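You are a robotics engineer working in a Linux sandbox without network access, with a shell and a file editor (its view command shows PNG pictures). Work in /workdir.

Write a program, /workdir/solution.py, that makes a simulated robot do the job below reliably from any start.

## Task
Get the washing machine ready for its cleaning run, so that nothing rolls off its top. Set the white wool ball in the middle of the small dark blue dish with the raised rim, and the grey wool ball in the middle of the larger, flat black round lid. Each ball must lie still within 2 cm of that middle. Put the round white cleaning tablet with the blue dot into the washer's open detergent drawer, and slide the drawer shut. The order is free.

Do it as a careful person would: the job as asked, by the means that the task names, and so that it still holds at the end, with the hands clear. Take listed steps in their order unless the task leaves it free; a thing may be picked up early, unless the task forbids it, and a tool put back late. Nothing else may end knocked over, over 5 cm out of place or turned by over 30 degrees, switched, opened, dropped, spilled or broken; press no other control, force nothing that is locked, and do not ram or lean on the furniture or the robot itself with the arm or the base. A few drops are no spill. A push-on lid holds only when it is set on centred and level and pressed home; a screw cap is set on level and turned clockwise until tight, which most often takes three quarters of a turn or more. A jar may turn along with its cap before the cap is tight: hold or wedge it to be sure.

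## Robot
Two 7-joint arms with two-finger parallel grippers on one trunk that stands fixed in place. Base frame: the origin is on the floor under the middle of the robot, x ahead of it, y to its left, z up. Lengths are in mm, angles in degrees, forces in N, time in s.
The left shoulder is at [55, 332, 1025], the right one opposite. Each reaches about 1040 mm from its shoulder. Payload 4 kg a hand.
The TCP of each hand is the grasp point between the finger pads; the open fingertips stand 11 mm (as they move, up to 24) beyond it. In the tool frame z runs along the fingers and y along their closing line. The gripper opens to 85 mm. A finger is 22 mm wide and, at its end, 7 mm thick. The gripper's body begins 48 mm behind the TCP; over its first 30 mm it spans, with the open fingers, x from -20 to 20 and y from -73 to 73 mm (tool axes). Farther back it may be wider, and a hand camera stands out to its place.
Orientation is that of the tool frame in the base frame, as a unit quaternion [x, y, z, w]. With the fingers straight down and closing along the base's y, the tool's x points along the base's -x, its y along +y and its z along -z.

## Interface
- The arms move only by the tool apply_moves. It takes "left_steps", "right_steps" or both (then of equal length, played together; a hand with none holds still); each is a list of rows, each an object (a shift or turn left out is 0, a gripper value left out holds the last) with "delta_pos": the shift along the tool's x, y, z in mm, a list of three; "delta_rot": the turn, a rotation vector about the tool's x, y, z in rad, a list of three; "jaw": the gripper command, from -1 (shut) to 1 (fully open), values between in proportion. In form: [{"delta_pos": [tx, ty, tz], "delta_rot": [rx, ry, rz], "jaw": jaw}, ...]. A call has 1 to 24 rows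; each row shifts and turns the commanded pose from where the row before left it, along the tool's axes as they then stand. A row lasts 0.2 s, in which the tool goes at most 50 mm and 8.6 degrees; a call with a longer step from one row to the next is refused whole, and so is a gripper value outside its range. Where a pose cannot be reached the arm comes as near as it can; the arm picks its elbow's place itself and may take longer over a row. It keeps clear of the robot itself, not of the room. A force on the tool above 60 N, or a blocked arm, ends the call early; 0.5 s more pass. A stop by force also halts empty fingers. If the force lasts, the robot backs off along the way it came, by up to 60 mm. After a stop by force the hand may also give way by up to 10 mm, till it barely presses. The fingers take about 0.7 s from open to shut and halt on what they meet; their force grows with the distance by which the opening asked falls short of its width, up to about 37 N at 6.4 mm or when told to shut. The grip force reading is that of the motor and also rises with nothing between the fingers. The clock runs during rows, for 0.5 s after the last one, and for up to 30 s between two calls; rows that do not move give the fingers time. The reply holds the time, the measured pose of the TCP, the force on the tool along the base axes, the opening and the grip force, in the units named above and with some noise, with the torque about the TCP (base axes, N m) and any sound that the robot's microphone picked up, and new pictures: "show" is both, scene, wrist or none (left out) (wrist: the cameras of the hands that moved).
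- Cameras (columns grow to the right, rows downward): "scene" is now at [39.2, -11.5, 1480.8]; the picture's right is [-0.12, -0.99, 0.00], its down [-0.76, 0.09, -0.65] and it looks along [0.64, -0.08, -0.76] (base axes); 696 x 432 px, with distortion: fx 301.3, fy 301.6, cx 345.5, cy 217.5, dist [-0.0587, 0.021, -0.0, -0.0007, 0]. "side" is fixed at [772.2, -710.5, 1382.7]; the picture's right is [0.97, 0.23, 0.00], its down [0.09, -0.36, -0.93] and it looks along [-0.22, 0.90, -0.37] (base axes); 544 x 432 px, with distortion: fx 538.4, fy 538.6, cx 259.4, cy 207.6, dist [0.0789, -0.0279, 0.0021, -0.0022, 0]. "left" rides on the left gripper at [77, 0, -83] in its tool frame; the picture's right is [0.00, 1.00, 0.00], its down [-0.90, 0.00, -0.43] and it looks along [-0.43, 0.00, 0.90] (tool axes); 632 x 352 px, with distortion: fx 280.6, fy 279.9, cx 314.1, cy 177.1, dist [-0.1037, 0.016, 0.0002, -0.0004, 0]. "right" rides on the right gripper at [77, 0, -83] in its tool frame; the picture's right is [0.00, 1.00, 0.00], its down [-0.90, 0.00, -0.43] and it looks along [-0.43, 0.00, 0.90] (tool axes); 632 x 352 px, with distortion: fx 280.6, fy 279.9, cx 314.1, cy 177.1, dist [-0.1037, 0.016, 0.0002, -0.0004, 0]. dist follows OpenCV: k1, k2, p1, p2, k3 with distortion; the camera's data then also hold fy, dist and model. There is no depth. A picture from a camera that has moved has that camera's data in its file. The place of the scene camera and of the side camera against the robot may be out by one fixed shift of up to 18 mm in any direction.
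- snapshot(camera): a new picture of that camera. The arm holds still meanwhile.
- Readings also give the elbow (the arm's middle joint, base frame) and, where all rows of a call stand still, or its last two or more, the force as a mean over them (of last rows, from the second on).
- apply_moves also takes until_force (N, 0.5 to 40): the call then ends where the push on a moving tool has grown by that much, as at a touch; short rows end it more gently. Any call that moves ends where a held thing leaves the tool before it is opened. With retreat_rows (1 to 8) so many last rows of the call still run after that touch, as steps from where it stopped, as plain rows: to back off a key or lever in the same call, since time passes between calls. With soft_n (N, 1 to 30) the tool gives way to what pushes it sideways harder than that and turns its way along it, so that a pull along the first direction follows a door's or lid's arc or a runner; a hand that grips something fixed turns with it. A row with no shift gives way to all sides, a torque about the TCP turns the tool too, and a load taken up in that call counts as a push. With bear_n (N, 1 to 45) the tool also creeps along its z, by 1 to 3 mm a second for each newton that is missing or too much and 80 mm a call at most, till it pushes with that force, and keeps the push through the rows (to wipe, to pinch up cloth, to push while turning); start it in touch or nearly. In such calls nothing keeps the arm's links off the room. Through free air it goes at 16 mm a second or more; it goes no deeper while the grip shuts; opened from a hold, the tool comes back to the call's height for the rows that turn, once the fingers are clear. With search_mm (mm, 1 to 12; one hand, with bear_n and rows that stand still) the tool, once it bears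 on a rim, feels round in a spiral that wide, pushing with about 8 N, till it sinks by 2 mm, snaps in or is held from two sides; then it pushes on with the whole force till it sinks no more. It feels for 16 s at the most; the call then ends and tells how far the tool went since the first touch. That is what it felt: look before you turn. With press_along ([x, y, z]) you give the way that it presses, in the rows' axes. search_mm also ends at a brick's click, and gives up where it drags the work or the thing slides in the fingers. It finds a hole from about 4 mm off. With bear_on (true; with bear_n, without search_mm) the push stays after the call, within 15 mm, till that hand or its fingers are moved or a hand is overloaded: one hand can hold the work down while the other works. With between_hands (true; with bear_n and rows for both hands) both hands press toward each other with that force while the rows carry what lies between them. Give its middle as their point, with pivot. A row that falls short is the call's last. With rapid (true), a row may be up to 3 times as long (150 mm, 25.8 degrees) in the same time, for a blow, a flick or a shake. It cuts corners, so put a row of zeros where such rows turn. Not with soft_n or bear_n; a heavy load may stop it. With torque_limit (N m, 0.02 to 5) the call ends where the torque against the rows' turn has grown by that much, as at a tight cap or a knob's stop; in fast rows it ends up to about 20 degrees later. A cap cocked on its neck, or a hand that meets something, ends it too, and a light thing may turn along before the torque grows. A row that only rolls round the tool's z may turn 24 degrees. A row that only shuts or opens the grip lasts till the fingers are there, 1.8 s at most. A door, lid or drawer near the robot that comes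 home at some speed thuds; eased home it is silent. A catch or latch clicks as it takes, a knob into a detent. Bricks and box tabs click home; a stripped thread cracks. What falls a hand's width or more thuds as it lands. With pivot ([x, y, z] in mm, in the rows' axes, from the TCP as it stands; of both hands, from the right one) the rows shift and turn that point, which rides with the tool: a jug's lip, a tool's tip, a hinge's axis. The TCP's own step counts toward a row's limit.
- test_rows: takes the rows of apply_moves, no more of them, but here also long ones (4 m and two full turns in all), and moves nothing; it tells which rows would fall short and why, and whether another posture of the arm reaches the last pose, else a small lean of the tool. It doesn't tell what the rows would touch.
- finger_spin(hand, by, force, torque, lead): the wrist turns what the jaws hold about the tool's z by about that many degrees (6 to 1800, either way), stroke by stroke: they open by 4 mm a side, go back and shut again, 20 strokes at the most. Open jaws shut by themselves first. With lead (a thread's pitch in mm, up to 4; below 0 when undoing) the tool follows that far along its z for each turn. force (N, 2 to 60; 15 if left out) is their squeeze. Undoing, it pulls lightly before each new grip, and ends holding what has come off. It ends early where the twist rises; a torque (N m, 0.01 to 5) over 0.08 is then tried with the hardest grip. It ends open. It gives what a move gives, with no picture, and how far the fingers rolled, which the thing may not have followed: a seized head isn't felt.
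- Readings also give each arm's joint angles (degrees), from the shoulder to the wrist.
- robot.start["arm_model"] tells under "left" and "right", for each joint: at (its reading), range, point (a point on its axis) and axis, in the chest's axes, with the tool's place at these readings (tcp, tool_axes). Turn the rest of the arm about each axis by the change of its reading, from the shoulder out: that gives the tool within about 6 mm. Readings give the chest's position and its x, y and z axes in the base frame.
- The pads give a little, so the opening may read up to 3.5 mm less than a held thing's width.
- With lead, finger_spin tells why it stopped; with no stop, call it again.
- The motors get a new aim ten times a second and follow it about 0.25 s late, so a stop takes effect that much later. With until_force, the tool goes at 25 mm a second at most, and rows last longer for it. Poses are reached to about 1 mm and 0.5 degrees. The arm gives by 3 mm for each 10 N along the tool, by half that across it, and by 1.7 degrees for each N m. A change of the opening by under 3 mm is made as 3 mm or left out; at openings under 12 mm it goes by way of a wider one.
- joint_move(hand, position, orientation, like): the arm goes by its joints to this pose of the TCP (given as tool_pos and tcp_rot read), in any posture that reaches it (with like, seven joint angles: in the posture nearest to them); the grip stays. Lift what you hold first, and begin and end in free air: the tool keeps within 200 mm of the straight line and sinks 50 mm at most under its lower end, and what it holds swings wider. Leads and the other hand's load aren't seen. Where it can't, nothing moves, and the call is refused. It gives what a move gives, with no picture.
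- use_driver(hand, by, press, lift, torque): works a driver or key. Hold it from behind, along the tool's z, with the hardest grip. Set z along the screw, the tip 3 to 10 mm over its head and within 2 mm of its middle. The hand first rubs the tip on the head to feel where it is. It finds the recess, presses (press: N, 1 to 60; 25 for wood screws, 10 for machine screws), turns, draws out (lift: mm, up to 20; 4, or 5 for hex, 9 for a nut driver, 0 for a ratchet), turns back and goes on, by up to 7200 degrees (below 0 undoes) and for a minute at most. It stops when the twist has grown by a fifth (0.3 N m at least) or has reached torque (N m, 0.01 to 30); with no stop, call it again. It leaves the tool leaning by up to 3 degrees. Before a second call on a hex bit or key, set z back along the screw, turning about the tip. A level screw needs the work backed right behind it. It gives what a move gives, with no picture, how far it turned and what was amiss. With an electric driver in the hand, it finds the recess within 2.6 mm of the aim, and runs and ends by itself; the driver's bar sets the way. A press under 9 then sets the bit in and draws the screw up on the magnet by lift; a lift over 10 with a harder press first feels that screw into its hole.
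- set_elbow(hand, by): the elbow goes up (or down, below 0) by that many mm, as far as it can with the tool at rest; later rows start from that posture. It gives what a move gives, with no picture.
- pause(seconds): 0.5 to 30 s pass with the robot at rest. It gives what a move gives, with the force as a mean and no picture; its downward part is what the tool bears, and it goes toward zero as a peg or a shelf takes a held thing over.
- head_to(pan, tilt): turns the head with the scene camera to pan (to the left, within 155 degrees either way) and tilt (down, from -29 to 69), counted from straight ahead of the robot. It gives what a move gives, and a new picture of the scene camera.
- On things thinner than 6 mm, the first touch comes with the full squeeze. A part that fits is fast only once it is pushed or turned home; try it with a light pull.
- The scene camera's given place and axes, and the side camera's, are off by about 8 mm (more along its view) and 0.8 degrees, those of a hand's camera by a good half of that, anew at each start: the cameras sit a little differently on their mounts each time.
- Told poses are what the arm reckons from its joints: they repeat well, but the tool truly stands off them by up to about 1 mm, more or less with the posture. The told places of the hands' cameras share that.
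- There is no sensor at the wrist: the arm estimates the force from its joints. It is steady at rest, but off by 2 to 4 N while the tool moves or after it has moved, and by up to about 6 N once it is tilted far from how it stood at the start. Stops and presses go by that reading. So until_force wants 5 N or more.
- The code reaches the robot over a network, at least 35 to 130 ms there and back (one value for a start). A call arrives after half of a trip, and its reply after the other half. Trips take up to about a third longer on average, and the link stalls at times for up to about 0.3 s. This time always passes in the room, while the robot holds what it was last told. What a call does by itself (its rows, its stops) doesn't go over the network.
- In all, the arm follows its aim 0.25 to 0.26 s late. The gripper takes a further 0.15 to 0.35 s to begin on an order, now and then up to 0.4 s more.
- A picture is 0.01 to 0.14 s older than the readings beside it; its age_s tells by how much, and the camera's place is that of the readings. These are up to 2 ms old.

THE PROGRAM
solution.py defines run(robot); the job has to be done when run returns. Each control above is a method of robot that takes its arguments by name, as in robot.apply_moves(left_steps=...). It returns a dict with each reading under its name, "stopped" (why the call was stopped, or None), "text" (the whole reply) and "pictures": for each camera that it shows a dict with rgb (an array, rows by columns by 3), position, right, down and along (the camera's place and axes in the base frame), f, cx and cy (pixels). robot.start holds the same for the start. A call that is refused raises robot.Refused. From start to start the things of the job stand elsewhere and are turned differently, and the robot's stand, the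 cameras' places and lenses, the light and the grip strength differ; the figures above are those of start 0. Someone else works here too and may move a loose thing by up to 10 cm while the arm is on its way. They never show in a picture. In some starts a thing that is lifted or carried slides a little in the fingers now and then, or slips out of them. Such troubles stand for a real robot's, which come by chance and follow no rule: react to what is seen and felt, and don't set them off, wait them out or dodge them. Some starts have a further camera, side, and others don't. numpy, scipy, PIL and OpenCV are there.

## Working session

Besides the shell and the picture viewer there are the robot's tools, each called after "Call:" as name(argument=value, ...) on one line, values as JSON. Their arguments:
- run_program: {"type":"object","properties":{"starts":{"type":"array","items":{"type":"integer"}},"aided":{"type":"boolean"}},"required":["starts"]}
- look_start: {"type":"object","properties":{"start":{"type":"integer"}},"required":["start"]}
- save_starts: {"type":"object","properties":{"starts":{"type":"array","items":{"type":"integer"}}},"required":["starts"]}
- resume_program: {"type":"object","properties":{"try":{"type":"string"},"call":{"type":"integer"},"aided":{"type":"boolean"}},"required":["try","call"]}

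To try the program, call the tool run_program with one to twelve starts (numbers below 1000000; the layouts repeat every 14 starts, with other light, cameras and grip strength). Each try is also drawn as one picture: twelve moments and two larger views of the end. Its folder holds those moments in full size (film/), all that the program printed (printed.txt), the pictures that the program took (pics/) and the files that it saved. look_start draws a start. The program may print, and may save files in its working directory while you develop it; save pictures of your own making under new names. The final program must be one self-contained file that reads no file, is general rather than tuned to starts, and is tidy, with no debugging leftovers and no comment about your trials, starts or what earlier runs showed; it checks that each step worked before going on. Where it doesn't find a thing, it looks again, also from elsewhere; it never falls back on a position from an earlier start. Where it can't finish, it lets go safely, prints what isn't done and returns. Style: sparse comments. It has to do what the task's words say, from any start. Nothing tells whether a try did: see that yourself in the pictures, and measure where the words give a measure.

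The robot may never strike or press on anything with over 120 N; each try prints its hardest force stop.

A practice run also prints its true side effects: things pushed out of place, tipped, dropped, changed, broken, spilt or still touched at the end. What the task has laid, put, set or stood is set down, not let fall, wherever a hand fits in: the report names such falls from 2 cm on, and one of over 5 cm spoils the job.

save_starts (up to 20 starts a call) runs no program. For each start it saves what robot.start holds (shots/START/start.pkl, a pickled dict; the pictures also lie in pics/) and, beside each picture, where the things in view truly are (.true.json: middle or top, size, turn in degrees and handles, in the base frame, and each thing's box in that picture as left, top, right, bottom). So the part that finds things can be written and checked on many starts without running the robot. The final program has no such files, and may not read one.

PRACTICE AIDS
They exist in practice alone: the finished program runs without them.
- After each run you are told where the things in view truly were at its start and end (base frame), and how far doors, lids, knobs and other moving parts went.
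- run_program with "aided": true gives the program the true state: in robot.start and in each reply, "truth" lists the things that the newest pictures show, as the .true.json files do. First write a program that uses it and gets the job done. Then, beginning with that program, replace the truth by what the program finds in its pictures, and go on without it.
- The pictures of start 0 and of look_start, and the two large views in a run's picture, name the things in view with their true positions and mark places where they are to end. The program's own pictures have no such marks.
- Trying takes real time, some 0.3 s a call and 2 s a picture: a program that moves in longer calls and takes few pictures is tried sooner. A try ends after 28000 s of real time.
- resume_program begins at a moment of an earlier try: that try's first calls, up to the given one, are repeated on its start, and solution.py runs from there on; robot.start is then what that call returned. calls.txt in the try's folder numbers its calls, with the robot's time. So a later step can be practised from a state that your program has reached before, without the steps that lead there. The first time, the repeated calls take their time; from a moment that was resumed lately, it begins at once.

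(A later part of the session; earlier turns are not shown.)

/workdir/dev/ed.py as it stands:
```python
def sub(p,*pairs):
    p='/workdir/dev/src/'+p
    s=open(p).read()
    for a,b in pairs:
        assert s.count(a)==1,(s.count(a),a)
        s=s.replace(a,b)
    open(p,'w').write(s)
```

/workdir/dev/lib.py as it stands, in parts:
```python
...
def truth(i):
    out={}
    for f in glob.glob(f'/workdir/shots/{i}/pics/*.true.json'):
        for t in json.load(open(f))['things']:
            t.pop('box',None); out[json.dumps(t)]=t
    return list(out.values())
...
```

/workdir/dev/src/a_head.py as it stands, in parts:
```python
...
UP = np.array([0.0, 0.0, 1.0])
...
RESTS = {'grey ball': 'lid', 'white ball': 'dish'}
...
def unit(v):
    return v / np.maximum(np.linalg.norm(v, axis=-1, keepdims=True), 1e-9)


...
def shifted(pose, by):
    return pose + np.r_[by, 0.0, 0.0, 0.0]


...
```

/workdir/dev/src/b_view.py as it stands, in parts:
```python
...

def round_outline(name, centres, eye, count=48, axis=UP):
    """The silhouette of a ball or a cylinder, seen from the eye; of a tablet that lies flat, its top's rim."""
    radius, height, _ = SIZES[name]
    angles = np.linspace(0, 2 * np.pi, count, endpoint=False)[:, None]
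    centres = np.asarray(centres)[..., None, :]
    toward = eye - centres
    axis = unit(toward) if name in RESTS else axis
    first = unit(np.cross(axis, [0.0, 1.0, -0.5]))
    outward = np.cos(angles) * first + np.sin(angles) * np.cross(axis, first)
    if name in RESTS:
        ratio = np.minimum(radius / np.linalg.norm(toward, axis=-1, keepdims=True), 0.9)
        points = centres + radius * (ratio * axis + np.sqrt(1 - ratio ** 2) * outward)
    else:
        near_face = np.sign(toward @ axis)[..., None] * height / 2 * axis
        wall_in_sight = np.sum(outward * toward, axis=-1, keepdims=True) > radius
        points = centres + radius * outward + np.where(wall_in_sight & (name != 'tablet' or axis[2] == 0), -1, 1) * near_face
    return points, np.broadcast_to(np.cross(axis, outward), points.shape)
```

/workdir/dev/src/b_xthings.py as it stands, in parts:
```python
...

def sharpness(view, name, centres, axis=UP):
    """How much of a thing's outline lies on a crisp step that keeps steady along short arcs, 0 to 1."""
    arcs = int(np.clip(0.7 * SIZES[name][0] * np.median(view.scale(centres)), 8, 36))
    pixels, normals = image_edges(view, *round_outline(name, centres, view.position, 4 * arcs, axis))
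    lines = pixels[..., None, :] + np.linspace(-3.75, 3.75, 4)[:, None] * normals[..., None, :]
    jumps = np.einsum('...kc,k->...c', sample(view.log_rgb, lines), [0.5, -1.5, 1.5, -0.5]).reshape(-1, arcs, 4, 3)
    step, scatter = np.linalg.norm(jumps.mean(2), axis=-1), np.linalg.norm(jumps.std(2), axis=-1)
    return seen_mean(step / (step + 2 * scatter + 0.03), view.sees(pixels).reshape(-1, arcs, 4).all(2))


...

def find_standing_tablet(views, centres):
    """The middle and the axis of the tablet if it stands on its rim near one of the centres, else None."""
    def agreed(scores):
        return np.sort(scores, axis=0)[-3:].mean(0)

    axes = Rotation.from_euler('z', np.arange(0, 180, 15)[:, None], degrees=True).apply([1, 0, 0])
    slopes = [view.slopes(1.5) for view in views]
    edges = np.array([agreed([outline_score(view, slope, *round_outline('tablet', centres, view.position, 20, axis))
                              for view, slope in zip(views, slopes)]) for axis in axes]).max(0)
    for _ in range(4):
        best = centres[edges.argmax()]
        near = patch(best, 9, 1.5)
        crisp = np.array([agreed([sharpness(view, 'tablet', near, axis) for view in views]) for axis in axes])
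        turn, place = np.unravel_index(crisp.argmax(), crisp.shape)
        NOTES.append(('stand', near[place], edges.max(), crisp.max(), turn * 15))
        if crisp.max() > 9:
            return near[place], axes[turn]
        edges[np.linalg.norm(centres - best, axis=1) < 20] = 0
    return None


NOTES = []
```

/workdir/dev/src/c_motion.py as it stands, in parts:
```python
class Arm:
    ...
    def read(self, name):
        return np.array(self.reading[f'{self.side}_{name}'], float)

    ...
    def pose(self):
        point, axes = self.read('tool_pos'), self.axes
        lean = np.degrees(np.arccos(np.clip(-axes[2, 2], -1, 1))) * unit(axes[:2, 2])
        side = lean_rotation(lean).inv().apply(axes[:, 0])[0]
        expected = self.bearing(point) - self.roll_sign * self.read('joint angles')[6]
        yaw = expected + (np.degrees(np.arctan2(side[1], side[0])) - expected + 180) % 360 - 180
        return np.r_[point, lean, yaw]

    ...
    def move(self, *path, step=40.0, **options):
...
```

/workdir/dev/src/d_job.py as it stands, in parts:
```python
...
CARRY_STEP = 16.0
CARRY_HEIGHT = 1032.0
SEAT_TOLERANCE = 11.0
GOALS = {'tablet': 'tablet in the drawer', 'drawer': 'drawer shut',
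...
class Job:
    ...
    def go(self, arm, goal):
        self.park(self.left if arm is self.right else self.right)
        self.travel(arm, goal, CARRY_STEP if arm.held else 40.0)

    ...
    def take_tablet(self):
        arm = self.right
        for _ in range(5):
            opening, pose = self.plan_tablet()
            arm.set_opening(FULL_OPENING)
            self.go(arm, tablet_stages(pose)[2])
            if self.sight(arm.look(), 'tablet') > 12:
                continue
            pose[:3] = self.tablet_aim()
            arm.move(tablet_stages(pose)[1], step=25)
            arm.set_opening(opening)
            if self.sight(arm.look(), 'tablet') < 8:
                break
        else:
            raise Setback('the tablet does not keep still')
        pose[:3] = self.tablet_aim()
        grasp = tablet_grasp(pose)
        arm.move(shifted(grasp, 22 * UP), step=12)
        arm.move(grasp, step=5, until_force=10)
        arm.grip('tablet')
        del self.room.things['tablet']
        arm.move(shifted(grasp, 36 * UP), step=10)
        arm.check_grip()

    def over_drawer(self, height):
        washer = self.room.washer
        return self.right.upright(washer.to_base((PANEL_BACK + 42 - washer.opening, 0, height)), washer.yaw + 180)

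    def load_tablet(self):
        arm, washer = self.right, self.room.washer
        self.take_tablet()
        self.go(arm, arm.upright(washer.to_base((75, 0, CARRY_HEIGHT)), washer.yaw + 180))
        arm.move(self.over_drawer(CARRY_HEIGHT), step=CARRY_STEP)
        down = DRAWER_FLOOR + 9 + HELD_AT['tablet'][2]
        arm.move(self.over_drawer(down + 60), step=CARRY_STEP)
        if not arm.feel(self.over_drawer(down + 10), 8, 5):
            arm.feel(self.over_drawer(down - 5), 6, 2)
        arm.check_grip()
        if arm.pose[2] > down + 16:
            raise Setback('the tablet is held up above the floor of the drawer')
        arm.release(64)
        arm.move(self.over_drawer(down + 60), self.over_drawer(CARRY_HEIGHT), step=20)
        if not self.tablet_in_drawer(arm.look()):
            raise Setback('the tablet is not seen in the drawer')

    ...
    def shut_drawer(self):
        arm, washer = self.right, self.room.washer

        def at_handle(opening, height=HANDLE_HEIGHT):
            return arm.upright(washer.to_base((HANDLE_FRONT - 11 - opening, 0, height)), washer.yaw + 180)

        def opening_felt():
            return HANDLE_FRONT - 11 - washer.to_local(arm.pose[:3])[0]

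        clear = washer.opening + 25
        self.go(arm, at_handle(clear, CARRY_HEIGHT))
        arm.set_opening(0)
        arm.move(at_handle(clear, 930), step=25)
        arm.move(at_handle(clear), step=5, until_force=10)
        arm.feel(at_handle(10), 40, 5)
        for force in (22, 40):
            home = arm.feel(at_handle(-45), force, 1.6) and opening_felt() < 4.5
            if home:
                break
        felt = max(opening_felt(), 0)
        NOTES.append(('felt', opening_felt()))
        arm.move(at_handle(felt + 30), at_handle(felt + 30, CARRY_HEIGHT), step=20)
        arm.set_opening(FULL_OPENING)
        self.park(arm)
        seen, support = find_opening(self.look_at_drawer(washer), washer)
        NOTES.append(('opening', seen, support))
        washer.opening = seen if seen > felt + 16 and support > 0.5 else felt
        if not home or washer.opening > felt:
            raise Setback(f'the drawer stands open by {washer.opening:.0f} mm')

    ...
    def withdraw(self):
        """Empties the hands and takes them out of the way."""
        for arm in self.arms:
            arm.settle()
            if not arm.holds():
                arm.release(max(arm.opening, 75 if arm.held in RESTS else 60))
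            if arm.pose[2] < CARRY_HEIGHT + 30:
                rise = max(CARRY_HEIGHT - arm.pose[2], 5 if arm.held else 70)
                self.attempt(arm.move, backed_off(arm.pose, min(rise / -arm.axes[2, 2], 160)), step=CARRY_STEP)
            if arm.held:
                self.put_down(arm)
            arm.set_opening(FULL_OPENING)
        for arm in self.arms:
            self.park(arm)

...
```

```bash
cd /workdir/dev; cat src/c_motion.py src/b_wfind.py src/b_yclutter.py
```

```text
class Arm:
    def __init__(self, robot, side):
        self.robot = robot
        self.side = side
        self.reading = robot.start
        self.camera_shift = None
        self.held = None
        model = robot.start['arm_model'][side]
        chest = np.array(robot.start['chest position'], float)
        points = np.array(model['point'], float) + chest
        self.shoulder = np.r_[points[0, :2], points[1, 2]]
        self.upper = np.linalg.norm(points[3] - points[1])
        self.fore = np.linalg.norm(points[5] - points[3])
        self.hand = np.linalg.norm(model['tcp'] + chest - points[5])
        self.roll_sign = np.sign(np.dot(model['axis'][6], model['tcp'] + chest - points[5]))
        self.aim = self.pose

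    def read(self, name):
        return np.array(self.reading[f'{self.side}_{name}'], float)

    @property
    def axes(self):
        return Rotation.from_quat(self.read('tcp_rot')).as_matrix()

    @property
    def pose(self):
        point, axes = self.read('tool_pos'), self.axes
        lean = np.degrees(np.arccos(np.clip(-axes[2, 2], -1, 1))) * unit(axes[:2, 2])
        side = lean_rotation(lean).inv().apply(axes[:, 0])[0]
        expected = self.bearing(point) - self.roll_sign * self.read('joint angles')[6]
        yaw = expected + (np.degrees(np.arctan2(side[1], side[0])) - expected + 180) % 360 - 180
        return np.r_[point, lean, yaw]

    @property
    def opening(self):
        return float(self.read('width'))

    def bearing(self, point):
        offset = np.asarray(point)[..., :2] - self.shoulder[:2]
        return np.degrees(np.arctan2(offset[..., 1], offset[..., 0]))

    def links(self, poses, axes):
        """Elbow and wrist with the elbow up, and the slack to the nearest joint limit."""
        wrist = poses[:, :3] - self.hand * axes[:, :, 2]
        span = np.linalg.norm(wrist - self.shoulder, axis=1)
        line = unit(wrist - self.shoulder)
        along = (span ** 2 + self.upper ** 2 - self.fore ** 2) / (2 * span)
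        height = np.sqrt(np.maximum(self.upper ** 2 - along ** 2, 0))
        elbow = self.shoulder + along[:, None] * line + height[:, None] * unit(UP - line[:, 2:] * line)
        forearm = unit(wrist - elbow)
        hinge = np.cross(forearm, axes[:, :, 2])
        bend = np.degrees(np.arctan2(np.sum(hinge * unit(np.cross(UP, line)), 1),
                                     np.sum(forearm * axes[:, :, 2], 1)))
        roll = np.abs(poses[:, 5] - self.bearing(wrist))
        slack = np.min([self.upper + self.fore - 4 - span, span - 260,
                        2 * (bend - 6), 3 * (116 - bend), 2 * (172 - roll)], axis=0)
        return elbow, wrist, slack

    def play(self, rows, **options):
        """Returns why the rows ended early, or None."""
        for first in range(0, len(rows), 24):
            self.reading = self.robot.apply_moves(**{f'{self.side}_steps': rows[first:first + 24]}, **options)
            if self.reading['stopped']:
                self.aim = self.pose
                return self.reading['stopped']
        return None

    def follow(self, path, step, **options):
        poses = np.vstack([self.aim, subdivide([self.aim, *path], step, min(7.5, step / 3))])
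        axes = tool_axes(poses)
        rows = [{'delta_pos': (shift @ before).tolist(),
                 'delta_rot': Rotation.from_matrix(before.T @ after).as_rotvec().tolist()}
                for shift, before, after in zip(np.diff(poses[:, :3], axis=0), axes, axes[1:])]
        self.aim = poses[-1]
        return self.play(rows, **options)

    def move(self, *path, step=40.0, **options):
        for leeway in (4, 12):
            stopped = self.follow(path, step, **options)
            if stopped:
                raise Setback(f'the {self.side} arm was stopped: {stopped}')
            miss = np.linalg.norm((self.pose - self.aim) * [1, 1, 1, 1.5, 1.5, 1])
            if miss < leeway:
                return
            self.aim, path = self.pose, path[-1:]
            if miss > 30:
                break
        raise Setback(f'the {self.side} arm fell short')

    def feel(self, goal, force, step):
        """Moves until something pushes back; tells whether it did."""
        return self.follow([goal], step, until_force=force) is not None

    def upright(self, point, yaw):
        """The pose at the point that leans no more than the reach asks for."""
        poses = np.array([make_pose(point, tilt, self.bearing(point)) for tilt in range(0, 31, 2)])
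        poses[:, 5] = yaw
        return poses[np.minimum(self.links(poses, tool_axes(poses))[2], 8).argmax()]

    def set_opening(self, width):
        self.play([{'jaw': float(np.clip(2 * width / FULL_OPENING - 1, -1, 1))}])

    def settle(self):
        self.play([{}, {}])

    def grip(self, name):
        self.set_opening(GRIP)
        self.settle()
        self.held = name
        self.check_grip()

    def holds(self):
        return self.held is not None and GRIP + 3 < self.opening < GRIP + 26

    def check_grip(self):
        if not self.holds():
            raise Setback(f'the {self.held} is not in the fingers')

    def release(self, width):
        self.held = None
        self.set_opening(width)

    def snap(self):
        picture = self.robot.snapshot(camera=self.side)['pictures'][self.side]
        return picture, self.read('tool_pos'), self.axes

    def views(self, snaps):
        if self.camera_shift is None and self.opening > FULL_OPENING - 1:
            self.camera_shift = measure_camera_shift([snap[0] for snap in snaps], *snaps[-1][1:])
        views = []
        for picture, point, axes in snaps:
            view = View(picture, self.camera_shift)
            hide_fingers(view, point, axes, self.opening)
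            if self.held:
                hide_held(view, self.held, point, axes, self.opening)
            views.append(view)
        return views

    def look(self):
        return self.views([self.snap()])[0]


def fingertip_drop(axes, opening):
    """How far the lowest corner of the fingers is below the TCP."""
    return np.abs(axes[..., 2, :]) @ [11, opening / 2 + 7, 24 - 13 * (opening / FULL_OPENING) ** 2.7]


def box_distance(points, low, high):
    outside = np.maximum(np.subtract(low, points), points - np.asarray(high))
    return np.linalg.norm(np.maximum(outside, 0), axis=-1) + np.minimum(outside.max(-1), 0)


class Room:
    """What the hands keep clear of, and the choice of grasps and routes."""

    def __init__(self, washer):
        self.washer = washer
        self.things = {}
        self.failed_poses = []
        self.set_clutter(np.empty((0, 3)))

    def set_clutter(self, points):
        self.clutter = points
        columns = [points - [0, 0, drop] for drop in np.arange(0, 400, 15)]
        filled = np.concatenate(columns)
        self.tree = cKDTree(np.unique(np.round(filled[filled[:, 2] > TOP] / 8), axis=0) * 8)

    def note(self, name, centre):
        self.things[name] = centre
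        own = np.linalg.norm((self.clutter - centre)[:, :2], axis=1) < SIZES[name][0] + 22
        own &= self.clutter[:, 2] < centre[2] + SIZES[name][1] / 2 + 22
        if own.any():
            self.set_clutter(self.clutter[~own])

    def margins(self, arm, poses, opening, ignore=()):
        """For each pose, the least of the clearances and of the joints' slack."""
        axes = tool_axes(poses)
        elbow, wrist, slack = arm.links(poses, axes)
        tips = [(0, side * (opening / 2 + out), z, 11) for side in (-1, 1) for out, z in ((0, 6), (2, -12), (8, -32))]
        if arm.held:
            tips.append((0, 0, 3, 27) if arm.held in RESTS else (0, 0, 4, SIZES[arm.held][0]))
        spheres = np.vstack([tips, HAND_BODY])
        centres = poses[:, None, :3] + np.einsum('nij,kj->nki', axes, spheres[:, :3])
        share = np.linspace(0.2, 1, 5)[:, None]
        centres = np.concatenate([centres, wrist[:, None] + share * (elbow - wrist)[:, None]], axis=1)
        radii = np.r_[spheres[:, 3], [50.0] * 5]
        body = np.arange(len(radii)) >= len(tips)

        local = self.washer.to_local(centres)
        gaps = [self.tree.query(centres, distance_upper_bound=100)[0] - radii]
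        gaps += [box_distance(local, *box) - radii for box in FURNITURE]
        gaps.append(np.where(body, 2 * (box_distance(local, *WASHER_BODY) - radii), np.inf))
        for name, centre in self.things.items():
            radius, height, face = SIZES[name]
            offset = centres - centre
            if name in RESTS:
                gap = np.linalg.norm(offset, axis=-1) - radius - radii
            else:
                section = np.stack([np.linalg.norm(offset[..., :2], axis=-1), offset[..., 2]], axis=-1)
                hollow = radius - 7 if 0 < face < height else -radius
                gap = np.where(body, 2, 4) * (box_distance(section, (hollow, -height), (radius, height / 2)) - radii)
            if name not in ignore:
                gaps.append(gap)
            elif name not in RESTS:
                gaps.append(np.where(body, gap, np.inf))
        return np.minimum(np.min(gaps, axis=(0, 2)), slack)

    def best_pose(self, arm, point, opening, ignore, tilts, rolls, stages, most_slant=1.0):
        """The roomiest and most upright hand pose at the point, and its cost.

        stages(poses) gives the poses that the hand passes through for each of them.
        The slant is the sine of the closing line's slope.
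        """
        options = np.array([(tilt, swing, roll) for tilt, swing, roll in product(tilts, range(-45, 46, 5), rolls)
                            if tilt or not swing])
        poses = np.array([make_pose(point, tilt, arm.bearing(point) + swing, roll) for tilt, swing, roll in options])
        passed = stages(poses)
        margin = np.min([self.margins(arm, stage, opening, ignore) for stage in passed], axis=0)
        axes = tool_axes(poses)
        slant = np.abs(axes[:, 2, 1])
        cost = np.abs(options - options[0] * [0, 0, 1]) @ [0.4, 0.1, 0.05] + 60 * slant
        cost += 0.1 * np.maximum(32 - margin, 0) ** 2
        for failed in self.failed_poses:
            cost += 15 * np.exp(-np.sum(((poses - failed) / [200, 200, 200, 25, 25, 25]) ** 2, axis=1))
        cost[(margin < 1) | (slant > most_slant) | (passed[0][:, 2] - fingertip_drop(axes, 44) < TOP + 2)] = np.inf
        return cost.min(), poses[cost.argmin()]

    def route(self, arm, goal):
        """The shortest roomy path to the goal, with up to two points on the way."""
        start, opening = arm.pose, arm.opening
        ends = self.margins(arm, np.array([start, goal]), opening)
        inward = unit((arm.shoulder - (start[:3] + goal[:3]) / 2) * [1, 1, 0])
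        across = np.cross(UP, unit((goal - start)[:3]))
        paths = [[start, goal]]
        for share, rise, back, aside in product((0.05, 0.3), (0, 45, 100, 170, 250), (0, 90, 180), (0, -70, 70, -140, 140)):
            detour = rise * UP + back * inward + aside * across
            paths.append([start, *(shifted(start + t * (goal - start), detour) for t in (share, 1 - share)), goal])
        weights = [1, 1, 4 if arm.held else 1]
        lengths = [np.linalg.norm(np.diff(path, axis=0)[:, :3] * weights, axis=1).sum() for path in paths]
        best, best_cost = None, np.inf
        for index in np.argsort(lengths):
            if lengths[index] >= best_cost:
                break
            margin = self.margins(arm, subdivide(paths[index], 15, 5), opening).min()
            cost = lengths[index] + 12 * max(min(30, ends.min()) - margin, 0)
            if margin > min(2, ends.min() - 3) and cost < best_cost:
                best, best_cost = paths[index], cost
        if best is None:
            raise Setback(f'no clear way for the {arm.side} arm')
        return best[1:]


def mirrored(lines):
    return lines + [((b[0], -b[1], b[2]), (a[0], -a[1], a[2])) for a, b in lines]


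DISPLAY = [(-22.5, -377, 943), (-22.5, -477, 943), (-32, -477, 911), (-32, -377, 911)]
BODY_EDGES = [np.concatenate(parts) for parts in zip(
    line_outline([((-30, 117, 967), (700, 117, 967)), ((725, 100, 968), (725, -400, 968)),
                  ((-55, -110, 853), (-55, -560, 853))], 22),
    line_outline([((1, -95, 950), (1, 95, 950)), ((-5, -106, 960), (-45, -106, 855))], 8),
    line_outline(list(zip(DISPLAY, DISPLAY[1:] + DISPLAY[:1])), 7))]
DRAWER_EDGES = line_outline(mirrored([
    ((4.5, 0, 958), (4.5, 92, 958)), ((-52, 52, 850), (-52, 92, 850)), ((-15, 100, 952), (-48, 100, 856)),
    ((-81, 0, 877), (-81, 38, 877)), ((-69, 0, 877), (-69, 32, 877)), ((-70, 51, 878), (-52, 51, 882)),
    ((10, 87, 918), (70, 87, 918))]), 7)
FINGER_EDGES = line_outline(mirrored([
    ((10.5, -48.2, 8.2), (10.5, -44.2, 8.2)), ((6.5, -42.65, 10.6), (-6.5, -42.65, 10.6)),
    ((-10.7, -42.65, 6), (-10.7, -42.65, -20))]), 1)


def measure_camera_shift(pictures, point, axes):
    """The error in a hand camera's told place, from the open fingers in its pictures; None if they are unclear.

    The point and the axes are those of the tool in the last picture.
    """
    view = View({**pictures[-1], 'rgb': np.mean([picture['rgb'] for picture in pictures], axis=0)})
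    points, tangents = point + FINGER_EDGES[0] @ axes.T, FINGER_EDGES[1] @ axes.T
    shifts = lattice(15, 1.5, 3)
    pixels, normals = image_edges(view, points - (shifts @ view.axes)[:, None], tangents)
    contrast = np.tanh(sample(view.light, pixels - 2.5 * normals) - sample(view.light, pixels + 2.5 * normals)).mean(1)
    shift, _, support = fit_outline(view, lambda s: (points - s @ view.axes, tangents),
                                    shifts[contrast.argmax()], 4, polarity=-1)
    return shift if support > 0.75 else None


def hide_fingers(view, point, axes, opening):
    half, grown = opening / 2, (FULL_OPENING - opening) / 5
    parts = [((-13, 13), (half - 2, half + 11), (-30, 13 + grown)),
             ((-15, 15), (half + 3, half + 18), (-30, 5 + grown)),
             ((-20, 20), (half - 2, 80), (-60, -22 + grown))]
    for side, part in product((-1, 1), parts):
        view.hide(point + (np.array(list(product(*part))) * [1, side, 1]) @ axes.T)


def hide_held(view, name, point, axes, opening):
    radii = [37, opening / 2 + 3, 37] if name in RESTS else [27, 27, 22]
    view.hide(point + (HELD_AT[name] + unit(lattice(3, 1, 3)) * radii) @ axes.T)


def washer_outline(washer, lift=0.0):
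    points = np.vstack([BODY_EDGES[0], DRAWER_EDGES[0] - [washer.opening, 0, 0]])
    return washer.to_base(points) + lift * UP, np.vstack([BODY_EDGES[1], DRAWER_EDGES[1]]) @ washer.axes.T


def find_opening(view, washer, lift=0.0):
    """How far the drawer stands open, and how well the picture bears that out."""
    def outline(opening):
        return (washer.to_base(DRAWER_EDGES[0] - np.multiply.outer(opening, [1, 0, 0]) + lift * UP),
                DRAWER_EDGES[1] @ washer.axes.T)

    openings = np.arange(-6, DRAWER_TRAVEL + 6, 2.0)
    best = openings[outline_score(view, view.slopes(1.5), *outline(openings[:, None])).argmax()]
    (opening,), _, support = fit_outline(view, lambda values: outline(values[0]), [best], 3)
    return opening, support


def find_washer(view, around, span, step, yaws, level_known):
    """The washer within span of a place, or None."""
    slopes = view.slopes(2.2)
    places = patch(around, span, step)
    best = (-1.0, None)
    for yaw in yaws:
        turned = Washer(0, 0, yaw, 0)
        points = turned.to_base(BODY_EDGES[0]) + places[:, None]
        score = outline_score(view, slopes, points, BODY_EDGES[1] @ turned.axes.T)
        if score.max() > best[0]:
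            best = (score.max(), Washer(*places[score.argmax(), :2], yaw, 0))
    rough = best[1]

    def outline(values):
        return washer_outline(Washer(*values[:4]), 0.0 if level_known else values[4])

    guess = [*rough.origin[:2], rough.yaw, find_opening(view, rough)[0], 0.0]
    for reach in (8, 4):
        guess, seen, support = fit_outline(view, outline, guess, reach)
        guess[3] = find_opening(view, Washer(*guess[:4]), guess[4])[0]
    return Washer(*guess[:4]) if seen > 0.4 and support > 0.5 else None


def measure_scene_shift(view, washer):
    """The error in the scene camera's told place, from the washer as a hand has seen it."""
    points, tangents = washer_outline(washer)
    shifts = lattice(42, 6, 3)
    score = outline_score(view, view.slopes(2.2), points - (shifts @ view.axes)[:, None], tangents)
    return fit_outline(view, lambda s: (points - s @ view.axes, tangents), shifts[score.argmax()], 5)[0]


def stereo_points(main, others, washer):
    """Points on what stands on the washer, by matching the pictures over a range of depths."""
    def detail(view):
        return (view.rgb - cv2.GaussianBlur(view.rgb, (0, 0), 3)) * view.open[..., None]

    def overlap(a, b):
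        return cv2.boxFilter(cv2.transform(a * b, np.ones((1, 3), np.float32)), -1, (7, 7))

    rays = main.rays(np.dstack(np.meshgrid(*map(np.arange, main.grey.shape[::-1]))))
    coarse = cv2.resize(rays, None, fx=0.25, fy=0.25, interpolation=cv2.INTER_AREA)
    depths = 1 / np.linspace(1 / 900, 1 / 130, 110)
    own, theirs = detail(main), [detail(view) for view in others]
    energy = overlap(own, own)
    best, best_index = np.zeros_like(energy), np.zeros(energy.shape, np.int16)
    for index, depth in enumerate(depths):
        matches = []
        for view, image in zip(others, theirs):
            pixels = cv2.resize(view.project(main.position + depth * coarse).astype(np.float32), energy.shape[::-1])
            warped = cv2.remap(image, pixels, None, cv2.INTER_LINEAR)
            matches.append(overlap(own, warped) / np.sqrt((energy + 10) * (overlap(warped, warped) + 10)))
        match = (np.sum(matches, axis=0) - 0.7 * np.min(matches, axis=0)) / (len(others) - 0.7)
        best_index[match > best] = index
        best = np.maximum(best, match)
    best_index[(best < 0.8) | (energy < 50) | (cv2.erode(main.open, np.ones((15, 15)), borderValue=0) < 1)] = 0
    cv2.filterSpeckles(best_index, 0, 60, 1)
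    sharp = (best_index > 0) & (np.sum(own * own, axis=2) > 0.8 * energy)
    depth = depths[best_index[sharp]]
    points = main.position + rays[sharp] * depth[:, None]
    on_top = washer.covers(points, 40) & (points[:, 2] > TOP + 25)
    cells, which = np.unique(np.round(points[on_top] / 8), axis=0, return_inverse=True)
    area = np.bincount(which.ravel(), (depth[on_top] / main.focal[0]) ** 2, len(cells))
    return cells[area > 8] * 8


def find_clutter(views, washer):
    points = np.vstack([stereo_points(main, [view for view in views if view is not main], washer) for main in views])
    return points[cKDTree(points).query_ball_point(points, 25, return_length=True) >= 10]
```

```bash
cd /workdir/dev; cat src/y_sabotage.py src/z_dev.py build.sh sab.sh ed.py tr.sh show.py; cat droptest.py
```

```text
_SC = {}
_LAYOUT = {}
_todo = []
_take_tablet, _play, _init = Job.take_tablet, Arm.play, Job.__init__


def _job_init(self, robot):
    _init(self, robot)
    c = [t['centre'] for t in robot.start['truth'] if t['name'] == 'washer cleaning tablet'][0]
    _todo[:] = _SC.get(min(_LAYOUT, key=lambda i: flat_distance(c, _LAYOUT[i])), []); Arm.job = self


def _take(self):
    _take_tablet(self)
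    if _todo and _todo[0][0] == 'tablet':
        _, rest, off = _todo.pop(0); arm = self.right
        pose = arm.upright(np.r_[self.room.things[rest][:2] + off, CARRY_HEIGHT], 150)
        self.go(arm, pose); arm.set_opening(70); arm.settle(); arm.set_opening(GRIP); arm.look()
        raise Setback(f'TEST drop over {rest} {off}')


def _playing(self, rows, **options):
    if _todo and self.held in RESTS and _todo[0][0] == self.held and len(rows) > 6 and not options:
        _, where = _todo.pop(0); k = min(int(len(rows) * where), len(rows) - 1)
        _play(self, rows[:k] + [dict(rows[k], jaw=1)] + rows[k + 1:k + 4]); self.aim = self.pose; self.look(); self.robot.pause(seconds=3); self.robot.head_to(pan=0, tilt=45)
        return f'TEST drop at {self.pose[:3].round()}'
    return _play(self, rows, **options)


Job.take_tablet, Arm.play, Job.__init__ = _take, _playing, _job_init


import pickle as _pickle, traceback as _tb, sys as _sys
_run = run


class _Spy:
    def __init__(self, robot):
        self._r = robot; self.start = robot.start; self.Refused = robot.Refused; self.log = []; self.out = open('trace.txt', 'w'); self.last = {}; self.truth = {}; self.n = 0

    def __getattr__(self, name):
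        fn = getattr(self._r, name)

        def call(**kw):
            for note in NOTES:
                print('      ', *[np.round(x, 2) if not isinstance(x, (str, type(None))) else x for x in note], file=self.out)
            NOTES.clear()
            f = _sys._getframe(1); where = []
            while f:
                if f.f_code.co_name not in ('play', 'move', 'follow', 'travel', 'go', 'snap', 'look', 'run', 'call', '<module>', '_run', 'attempt', 'finish', 'work', '<genexpr>') and 'Job' in f.f_globals: where.append(f'{f.f_code.co_name}:{f.f_lineno}')
                f = f.f_back
            self.n += 1
            try:
                r = fn(**kw)
            except Exception as e:
                print(self.n, name, 'REFUSED', e, file=self.out); raise
            side = 'left' if 'left_steps' in kw or kw.get('camera') == 'left' else 'right'
            if 'left_tool_pos' in r: self.last = {k: v for k, v in r.items() if k not in ('pictures', 'truth')}
            line = f"{self.n} {name[:5]} {'<'.join(where[:3])}"
            if name in ('apply_moves', 'pause'):
                for h in ([side] if name == 'apply_moves' else ['left', 'right']):
                    line += f" t={r['t']:.1f} {h[0]} p={r[h + '_tool_pos']} F={r[h + '_force']} w={r[h + '_width']} g={r[h + '_gripper_force']}"
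                extra = [l for l in r['text'].split('\n') if not l.startswith(('t:', 'left_', 'right_', 'chest', 'head', 'left joints', 'right joints', 'stopped'))]
                line += f" stop={r['stopped'] and r['stopped'][:110]} | {' '.join(extra)[:300]}"
            print(line, file=self.out)
            for t in r.get('truth') or []:
                if t['name'] in ('dryer ball', 'soap coaster', 'black lid', 'washer cleaning tablet') and 'centre' in t:
                    seen = self.truth.setdefault(t['name'], [])
                    if not any(np.abs(np.subtract(t['centre'], c)).max() < 1.5 for c in seen):
                        seen.append(t['centre']); print('    TRUE', t['name'], t['centre'], file=self.out)
            for cam, pic in (r.get('pictures') or {}).items():
                self.log.append(dict(n=self.n, tag=where, cam=cam, pic=pic, truth=r.get('truth'), reading=self.last))
            self.out.flush()
            return r
        return call


def run(robot):
    spy = _Spy(robot)
    try:
        _run(spy)
    except Exception:
        print(_tb.format_exc()[-700:])
    finally:
        for note in NOTES: print('      ', note, file=spy.out)
        spy.out.close()
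        _pickle.dump(spy.log, open('log.pkl', 'wb'))
cd /workdir/dev; cat src/[a-e]_*.py src/z_dev.py > ../solution.py; python -m py_compile ../solution.py && wc -l ../solution.py
cd /workdir/dev
python - "$1" <<'P'
import sys,lib,glob
s=open('src/y_sabotage.py').read()
L={i:[t['centre'][:2] for t in lib.truth(i) if t['name']=='washer cleaning tablet'][0] for i in range(14)}
s=s.replace('_SC = {}','_SC = '+sys.argv[1]).replace('_LAYOUT = {}','_LAYOUT = '+repr(L))
open('../solution.py','w').write(''.join(open(f).read() for f in sorted(glob.glob('src/[a-e]_*.py')))+s+open('src/z_dev.py').read())
P
def sub(p,*pairs):
    p='/workdir/dev/src/'+p
    s=open(p).read()
    for a,b in pairs:
        assert s.count(a)==1,(s.count(a),a)
        s=s.replace(a,b)
    open(p,'w').write(s)
# tr.sh RUN FROM TO
sed -n "/^$2 /,/^$3 /p" /workdir/runs/$1/trace.txt | grep -v "^ *\(try\|shade\|fit\|sharp\)" | sed 's/ apply / /; s/<\(move_ball\|load_tablet\|seat_ball\):[0-9]*//g; s/ stop=None | //; s/\.0\([],]\)/\1/g; s/washer cleaning //' | cut -c1-${4:-150}
import sys,pickle,cv2,lib
d=sys.argv[1];L=pickle.load(open(f'/workdir/runs/{d}/log.pkl','rb'))
want=[int(x) for x in sys.argv[2:]]
ims=[]
for e in L:
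    if not want or e['n'] in want:
        im=lib.bgr(e['pic']);cv2.putText(im,f"{e['n']} {e['cam']}",(5,20),0,.6,(0,255,0),2);ims.append(im)
cv2.imwrite('/workdir/dev/m0.png',lib.tile(ims,3 if len(ims)>4 else 2))


HEIGHT = 1021


def run(robot):
    job = Job(robot); arm = job.right
    T = {t['name']: np.array(t['centre']) for t in robot.start['truth'] if 'centre' in t}
    o = T['wash program dial'] + [44, 234, -911]
    job.room = room = Room(Washer(o[0], o[1], 0, 125))
    room.set_clutter(patch(o + [205, -357, 1170], 45, 15))
    rng = np.random.default_rng(int(T['washer cleaning tablet'][0]))
    job.park(job.left); job.park(arm)
    def truth():
        r = robot.head_to(pan=0, tilt=50)
        for t in r['truth']:
            n = {'soap coaster': 'dish', 'black lid': 'lid', 'washer cleaning tablet': 'tablet'}.get(t['name'])
            if n and 'centre' in t: room.things[n] = np.array(t['centre'])
        return room.things.get('tablet')
    truth(); out = []
    try:
        for k in range(10):
            opening, pose = job.plan_tablet(); arm.set_opening(opening)
            job.go(arm, tablet_stages(pose)[1]); g = tablet_grasp(pose)
            arm.move(g, step=8); arm.grip('tablet'); del room.things['tablet']
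            arm.move(shifted(g, 36 * UP), step=12)
            rest = ('lid', 'dish')[k % 2]; off = rng.uniform(-12, 12); a = np.radians(rng.uniform(-25, 25) + (-90 if rest == 'lid' or rng.random() < .5 else 90))
            p = room.things[rest][:2] + (SIZES[rest][0] + off) * np.array([np.cos(a), np.sin(a)])
            goal = arm.upright(np.r_[p, HEIGHT], 165)
            job.travel(arm, shifted(goal, 12 * UP), 30); arm.move(goal, step=8)
            arm.release(60); arm.settle(); arm.set_opening(85); arm.settle()
            job.travel(arm, make_pose((330, -300, 1150), 10, 0, 100)); c = truth()
            if c is None: out.append(f'{rest}{off:+.0f}:LOST'); break
            d = flat_distance(c, room.things[rest]); on = min(flat_distance(c, room.things[r]) - SIZES[r][0] for r in ('lid', 'dish'))
            out.append(f'{rest}{off:+.0f}:z{c[2] - 970:.0f}/r{d - SIZES[rest][0]:+.0f}/m{flat_distance(c, p):.0f}')
            if c[2] < 960 or (c[2] > 990 and on > 8): break
    except Setback as e:
        out.append(str(e))
    print(' '.join(out))
```

```bash
cd /workdir/dev; cp -r src src_bak_018; python - <<'P'
import re
from ed import sub
s=open('src/b_xthings.py').read()
a=s.index('def find_standing_tablet'); b=s.index('NOTES = []')
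open('src/b_xthings.py','w').write(s[:a]+s[b:])
sub('b_xthings.py',("def sharpness(view, name, centres, axis=UP):","def sharpness(view, name, centres):"),("4 * arcs, axis))","4 * arcs))"))
sub('b_view.py',("def round_outline(name, centres, eye, count=48, axis=UP):","def round_outline(name, centres, eye, count=48):"),
("of a tablet that lies flat, its top's rim","of the tablet, its top's rim"),
("axis = unit(toward) if name in RESTS else axis","axis = unit(toward) if name in RESTS else UP"),
("""        near_face = np.sign(toward @ axis)[..., None] * height / 2 * axis
""",""),
("np.where(wall_in_sight & (name != 'tablet' or axis[2] == 0), -1, 1) * near_face","np.where(wall_in_sight & (name != 'tablet'), -0.5, 0.5) * height * UP"))
sub('d_job.py',("CARRY_HEIGHT = 1032.0\n","# Heights of the TCP: with the tablet just clear of the dish, and clear of the washer's edge.\nCARRY_HEIGHT = 1022.0\nCLEAR_HEIGHT = 1032.0\n"),
("arm.move(shifted(grasp, 36 * UP), step=10)","arm.move(shifted(grasp, 28 * UP), step=10)"),
("self.over_drawer(down + 60), self.over_drawer(CARRY_HEIGHT), step=20)","self.over_drawer(down + 60), self.over_drawer(CLEAR_HEIGHT), step=20)"),
("self.go(arm, at_handle(clear, CARRY_HEIGHT))","self.go(arm, at_handle(clear, CLEAR_HEIGHT))"),
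("at_handle(felt + 30, CARRY_HEIGHT)","at_handle(felt + 30, CLEAR_HEIGHT)"),
("if arm.pose[2] < CARRY_HEIGHT + 30:","if arm.pose[2] < CLEAR_HEIGHT + 30:"),
("rise = max(CARRY_HEIGHT - arm.pose[2]","rise = max(CLEAR_HEIGHT - arm.pose[2]"))
P
grep -n "CARRY_HEIGHT\|CLEAR_HEIGHT" src/*.py; cat t28.py; cat env.py; python - <<'P'
import lib
for i in range(14):
    T={t['name']:t for t in lib.truth(i) if 'centre' in t}
    print(i,[(n[:6],[round(x) for x in T[n]['centre'][:2]]) for n in ('washer cleaning tablet','soap coaster','black lid','wash program dial')])
P
```

```text
src/d_job.py:8:CARRY_HEIGHT = 1022.0
src/d_job.py:9:CLEAR_HEIGHT = 1032.0
src/d_job.py:202:        self.go(arm, arm.upright(washer.to_base((75, 0, CARRY_HEIGHT)), washer.yaw + 180))
src/d_job.py:203:        arm.move(self.over_drawer(CARRY_HEIGHT), step=CARRY_STEP)
src/d_job.py:212:        arm.move(self.over_drawer(down + 60), self.over_drawer(CLEAR_HEIGHT), step=20)
src/d_job.py:232:        self.go(arm, at_handle(clear, CLEAR_HEIGHT))
src/d_job.py:243:        arm.move(at_handle(felt + 30), at_handle(felt + 30, CLEAR_HEIGHT), step=20)
src/d_job.py:371:            if arm.pose[2] < CLEAR_HEIGHT + 30:
src/d_job.py:372:                rise = max(CLEAR_HEIGHT - arm.pose[2], 5 if arm.held else 70)
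src/y_sabotage.py:19:        pose = arm.upright(np.r_[self.room.things[rest][:2] + off, CARRY_HEIGHT], 150)
from env import *
for i in (0,6):
    job=layout(i);room=job.room;line=f'{i} '
    for rest,r in (('dish',0),('dish',15),('dish',26),('dish',80),('lid',0),('lid',55),('lid',95)):
      line+=f'\n   {rest}{r}: '
      for a in range(0,360,60) if r else [0]:
        p=room.things[rest]+[r*np.cos(np.radians(a)),r*np.sin(np.radians(a)),0]
        room.things['tablet']=resting_centres('tablet',p,room.things)[0]
        try:
            o,p=job.plan_tablet(); line+=f'{o}/t{np.hypot(*p[3:5]):.0f}/y{p[5]:.0f}/m{room.margins(job.right,np.array(tablet_stages(p)),o,["tablet"]).min():.0f} '
        except Setback: line+='NONE '
    print(line)
import lib,glob,pickle,time
from lib import tile,runlog
for f in sorted(glob.glob('/workdir/dev/src/[a-e]_*.py')): exec(open(f).read(),globals())
def draw(im,view,pts,col=(0,255,0),S=1,o=(0,0)):
    for u in (view.project(pts).reshape(-1,2)-o+.5)*S: cv2.circle(im,(int(u[0]),int(u[1])),1,col,-1)
def tool(e):
    r=e['reading'];h=e['cam'];return np.array(r[h+'_tool_pos']),Rotation.from_quat(r[h+'_tcp_rot']).as_matrix()
def true_things(L):
    T={}
    for e in L:
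        for t in e['truth'] or []:
            if 'centre' in t: T.setdefault(t['name'],set()).add(tuple(t['centre']))
    b=sorted(T['dryer ball'],key=lambda c:c[1]);g=lambda n:np.array(list(T[n])[0])
    return {'white ball':np.array(b[0]),'grey ball':np.array(b[-1]),'dish':g('soap coaster'),'lid':g('black lid'),'tablet':g('washer cleaning tablet')},g('wash program dial')+[44,234,-911]
def views_of(s,L):
    D=pickle.load(open('/workdir/dev/prep.pkl','rb'))[s];V={}
    for e in L:
        v=View(e['pic'],D[e['cam']])
        if e['cam']!='scene': hide_fingers(v,*tool(e),85)
        V[e['tag']]=v
    return V,Washer(*D['washer'])
import types
def rebuild(run):
    L=pickle.load(open(f'/workdir/runs/{run}/log.pkl','rb'));s=int(run.split('start')[1])
    rob=types.SimpleNamespace(start=lib.load(s%14));job=Job(rob)
    scene=View(L[0]['pic']);rough=find_washer(scene,(540,200,0),260,10,range(-12,13,4),False)
    tops=job.left.views([(e['pic'],*tool(e)) for e in L[1:5]]);front=job.left.views([(L[5]['pic'],*tool(L[5]))])[0]
    w=find_washer(front,rough.origin,48,4,rough.yaw+np.array([-2,0,2]),True)
    job.scene_shift=measure_scene_shift(scene,w);scene.position+=job.scene_shift@scene.axes
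    job.room=Room(w);job.room.set_clutter(find_clutter(tops,w))
    job.find_all([scene,front,*tops]);return job,L

def layout(i,src='009_start7'):
    Cs,o,T=pickle.load(open('/workdir/dev/clouds4.pkl','rb'))[src];C=np.vstack(Cs);C=C[cKDTree(C).query_ball_point(C,25,return_length=True)>=10]
    for b in T.values(): C=C[(np.linalg.norm(C[:,:2]-b[:2],axis=1)>60)|(C[:,2]>1058)]
    job=Job(types.SimpleNamespace(start=lib.load(i)));off=lib.woff(i)
    job.room=room=Room(Washer(485+off[0],227+off[1],0,0));room.set_clutter(C-o+room.washer.origin)
    T=lib.truth(i); balls=sorted([t['centre'] for t in T if t['name']=='dryer ball'],key=lambda c:c[1])
    g=lambda n:np.array([t['centre'] for t in T if t['name']==n][0])
    for n,c in (('white ball',balls[0]),('grey ball',balls[1]),('dish',g('soap coaster')),('lid',g('black lid'))): room.things[n]=np.array(c)
    return job
def dataset(pat='*'):
    for f in sorted(glob.glob(f'/workdir/dev/set/{pat}.pkl')):
        for d in pickle.load(open(f,'rb')):
            v=View(d['pic'],d['shift'])
            if d['tool']:
                hide_fingers(v,*d['tool'])
                if d['held']: hide_held(v,d['held'],*d['tool'])
            yield d,v,Washer(*d['washer'][:2],0,125)
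0 [('washer', [523, -276]), ('soap c', [548, -26]), ('black ', [562, 257]), ('wash p', [441, -7])]
1 [('washer', [586, -332]), ('soap c', [589, -39]), ('black ', [663, 185]), ('wash p', [491, -57])]
2 [('washer', [537, -207]), ('soap c', [542, -2]), ('black ', [555, 235]), ('wash p', [441, -7])]
3 [('washer', [556, -167]), ('soap c', [560, -34]), ('black ', [626, 199]), ('wash p', [441, -57])]
4 [('washer', [543, -344]), ('soap c', [520, -77]), ('black ', [557, 217]), ('wash p', [441, -57])]
5 [('washer', [594, -351]), ('soap c', [578, -68]), ('black ', [615, 178]), ('wash p', [491, -57])]
6 [('washer', [609, -293]), ('soap c', [579, -1]), ('black ', [610, 259]), ('wash p', [491, -7])]
7 [('washer', [565, -62]), ('soap c', [800, -30]), ('black ', [539, 185]), ('wash p', [441, -57])]
8 [('washer', [596, -317]), ('soap c', [713, -45]), ('black ', [618, 165]), ('wash p', [491, -57])]
9 [('washer', [545, -212]), ('soap c', [547, -28]), ('black ', [578, 212]), ('wash p', [441, -7])]
10 [('washer', [569, -212]), ('soap c', [616, -55]), ('black ', [648, 142]), ('wash p', [491, -107])]
11 [('washer', [536, -351]), ('soap c', [806, -83]), ('black ', [597, 158]), ('wash p', [441, -57])]
12 [('washer', [508, -215]), ('soap c', [539, -66]), ('black ', [597, 216]), ('wash p', [441, -57])]
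13 [('washer', [557, -120]), ('soap c', [528, -3]), ('black ', [575, 166]), ('wash p', [441, -7])]
```

```bash
cd /workdir/dev; sh sab.sh "{0:[('tablet','lid',(0,-76))],9:[('tablet','dish',(0,62))],3:[('tablet','dish',(0,-60))],6:[('tablet','lid',(-20,-70))]}"; python -m py_compile ../solution.py; echo ok
```

```text
ok
```

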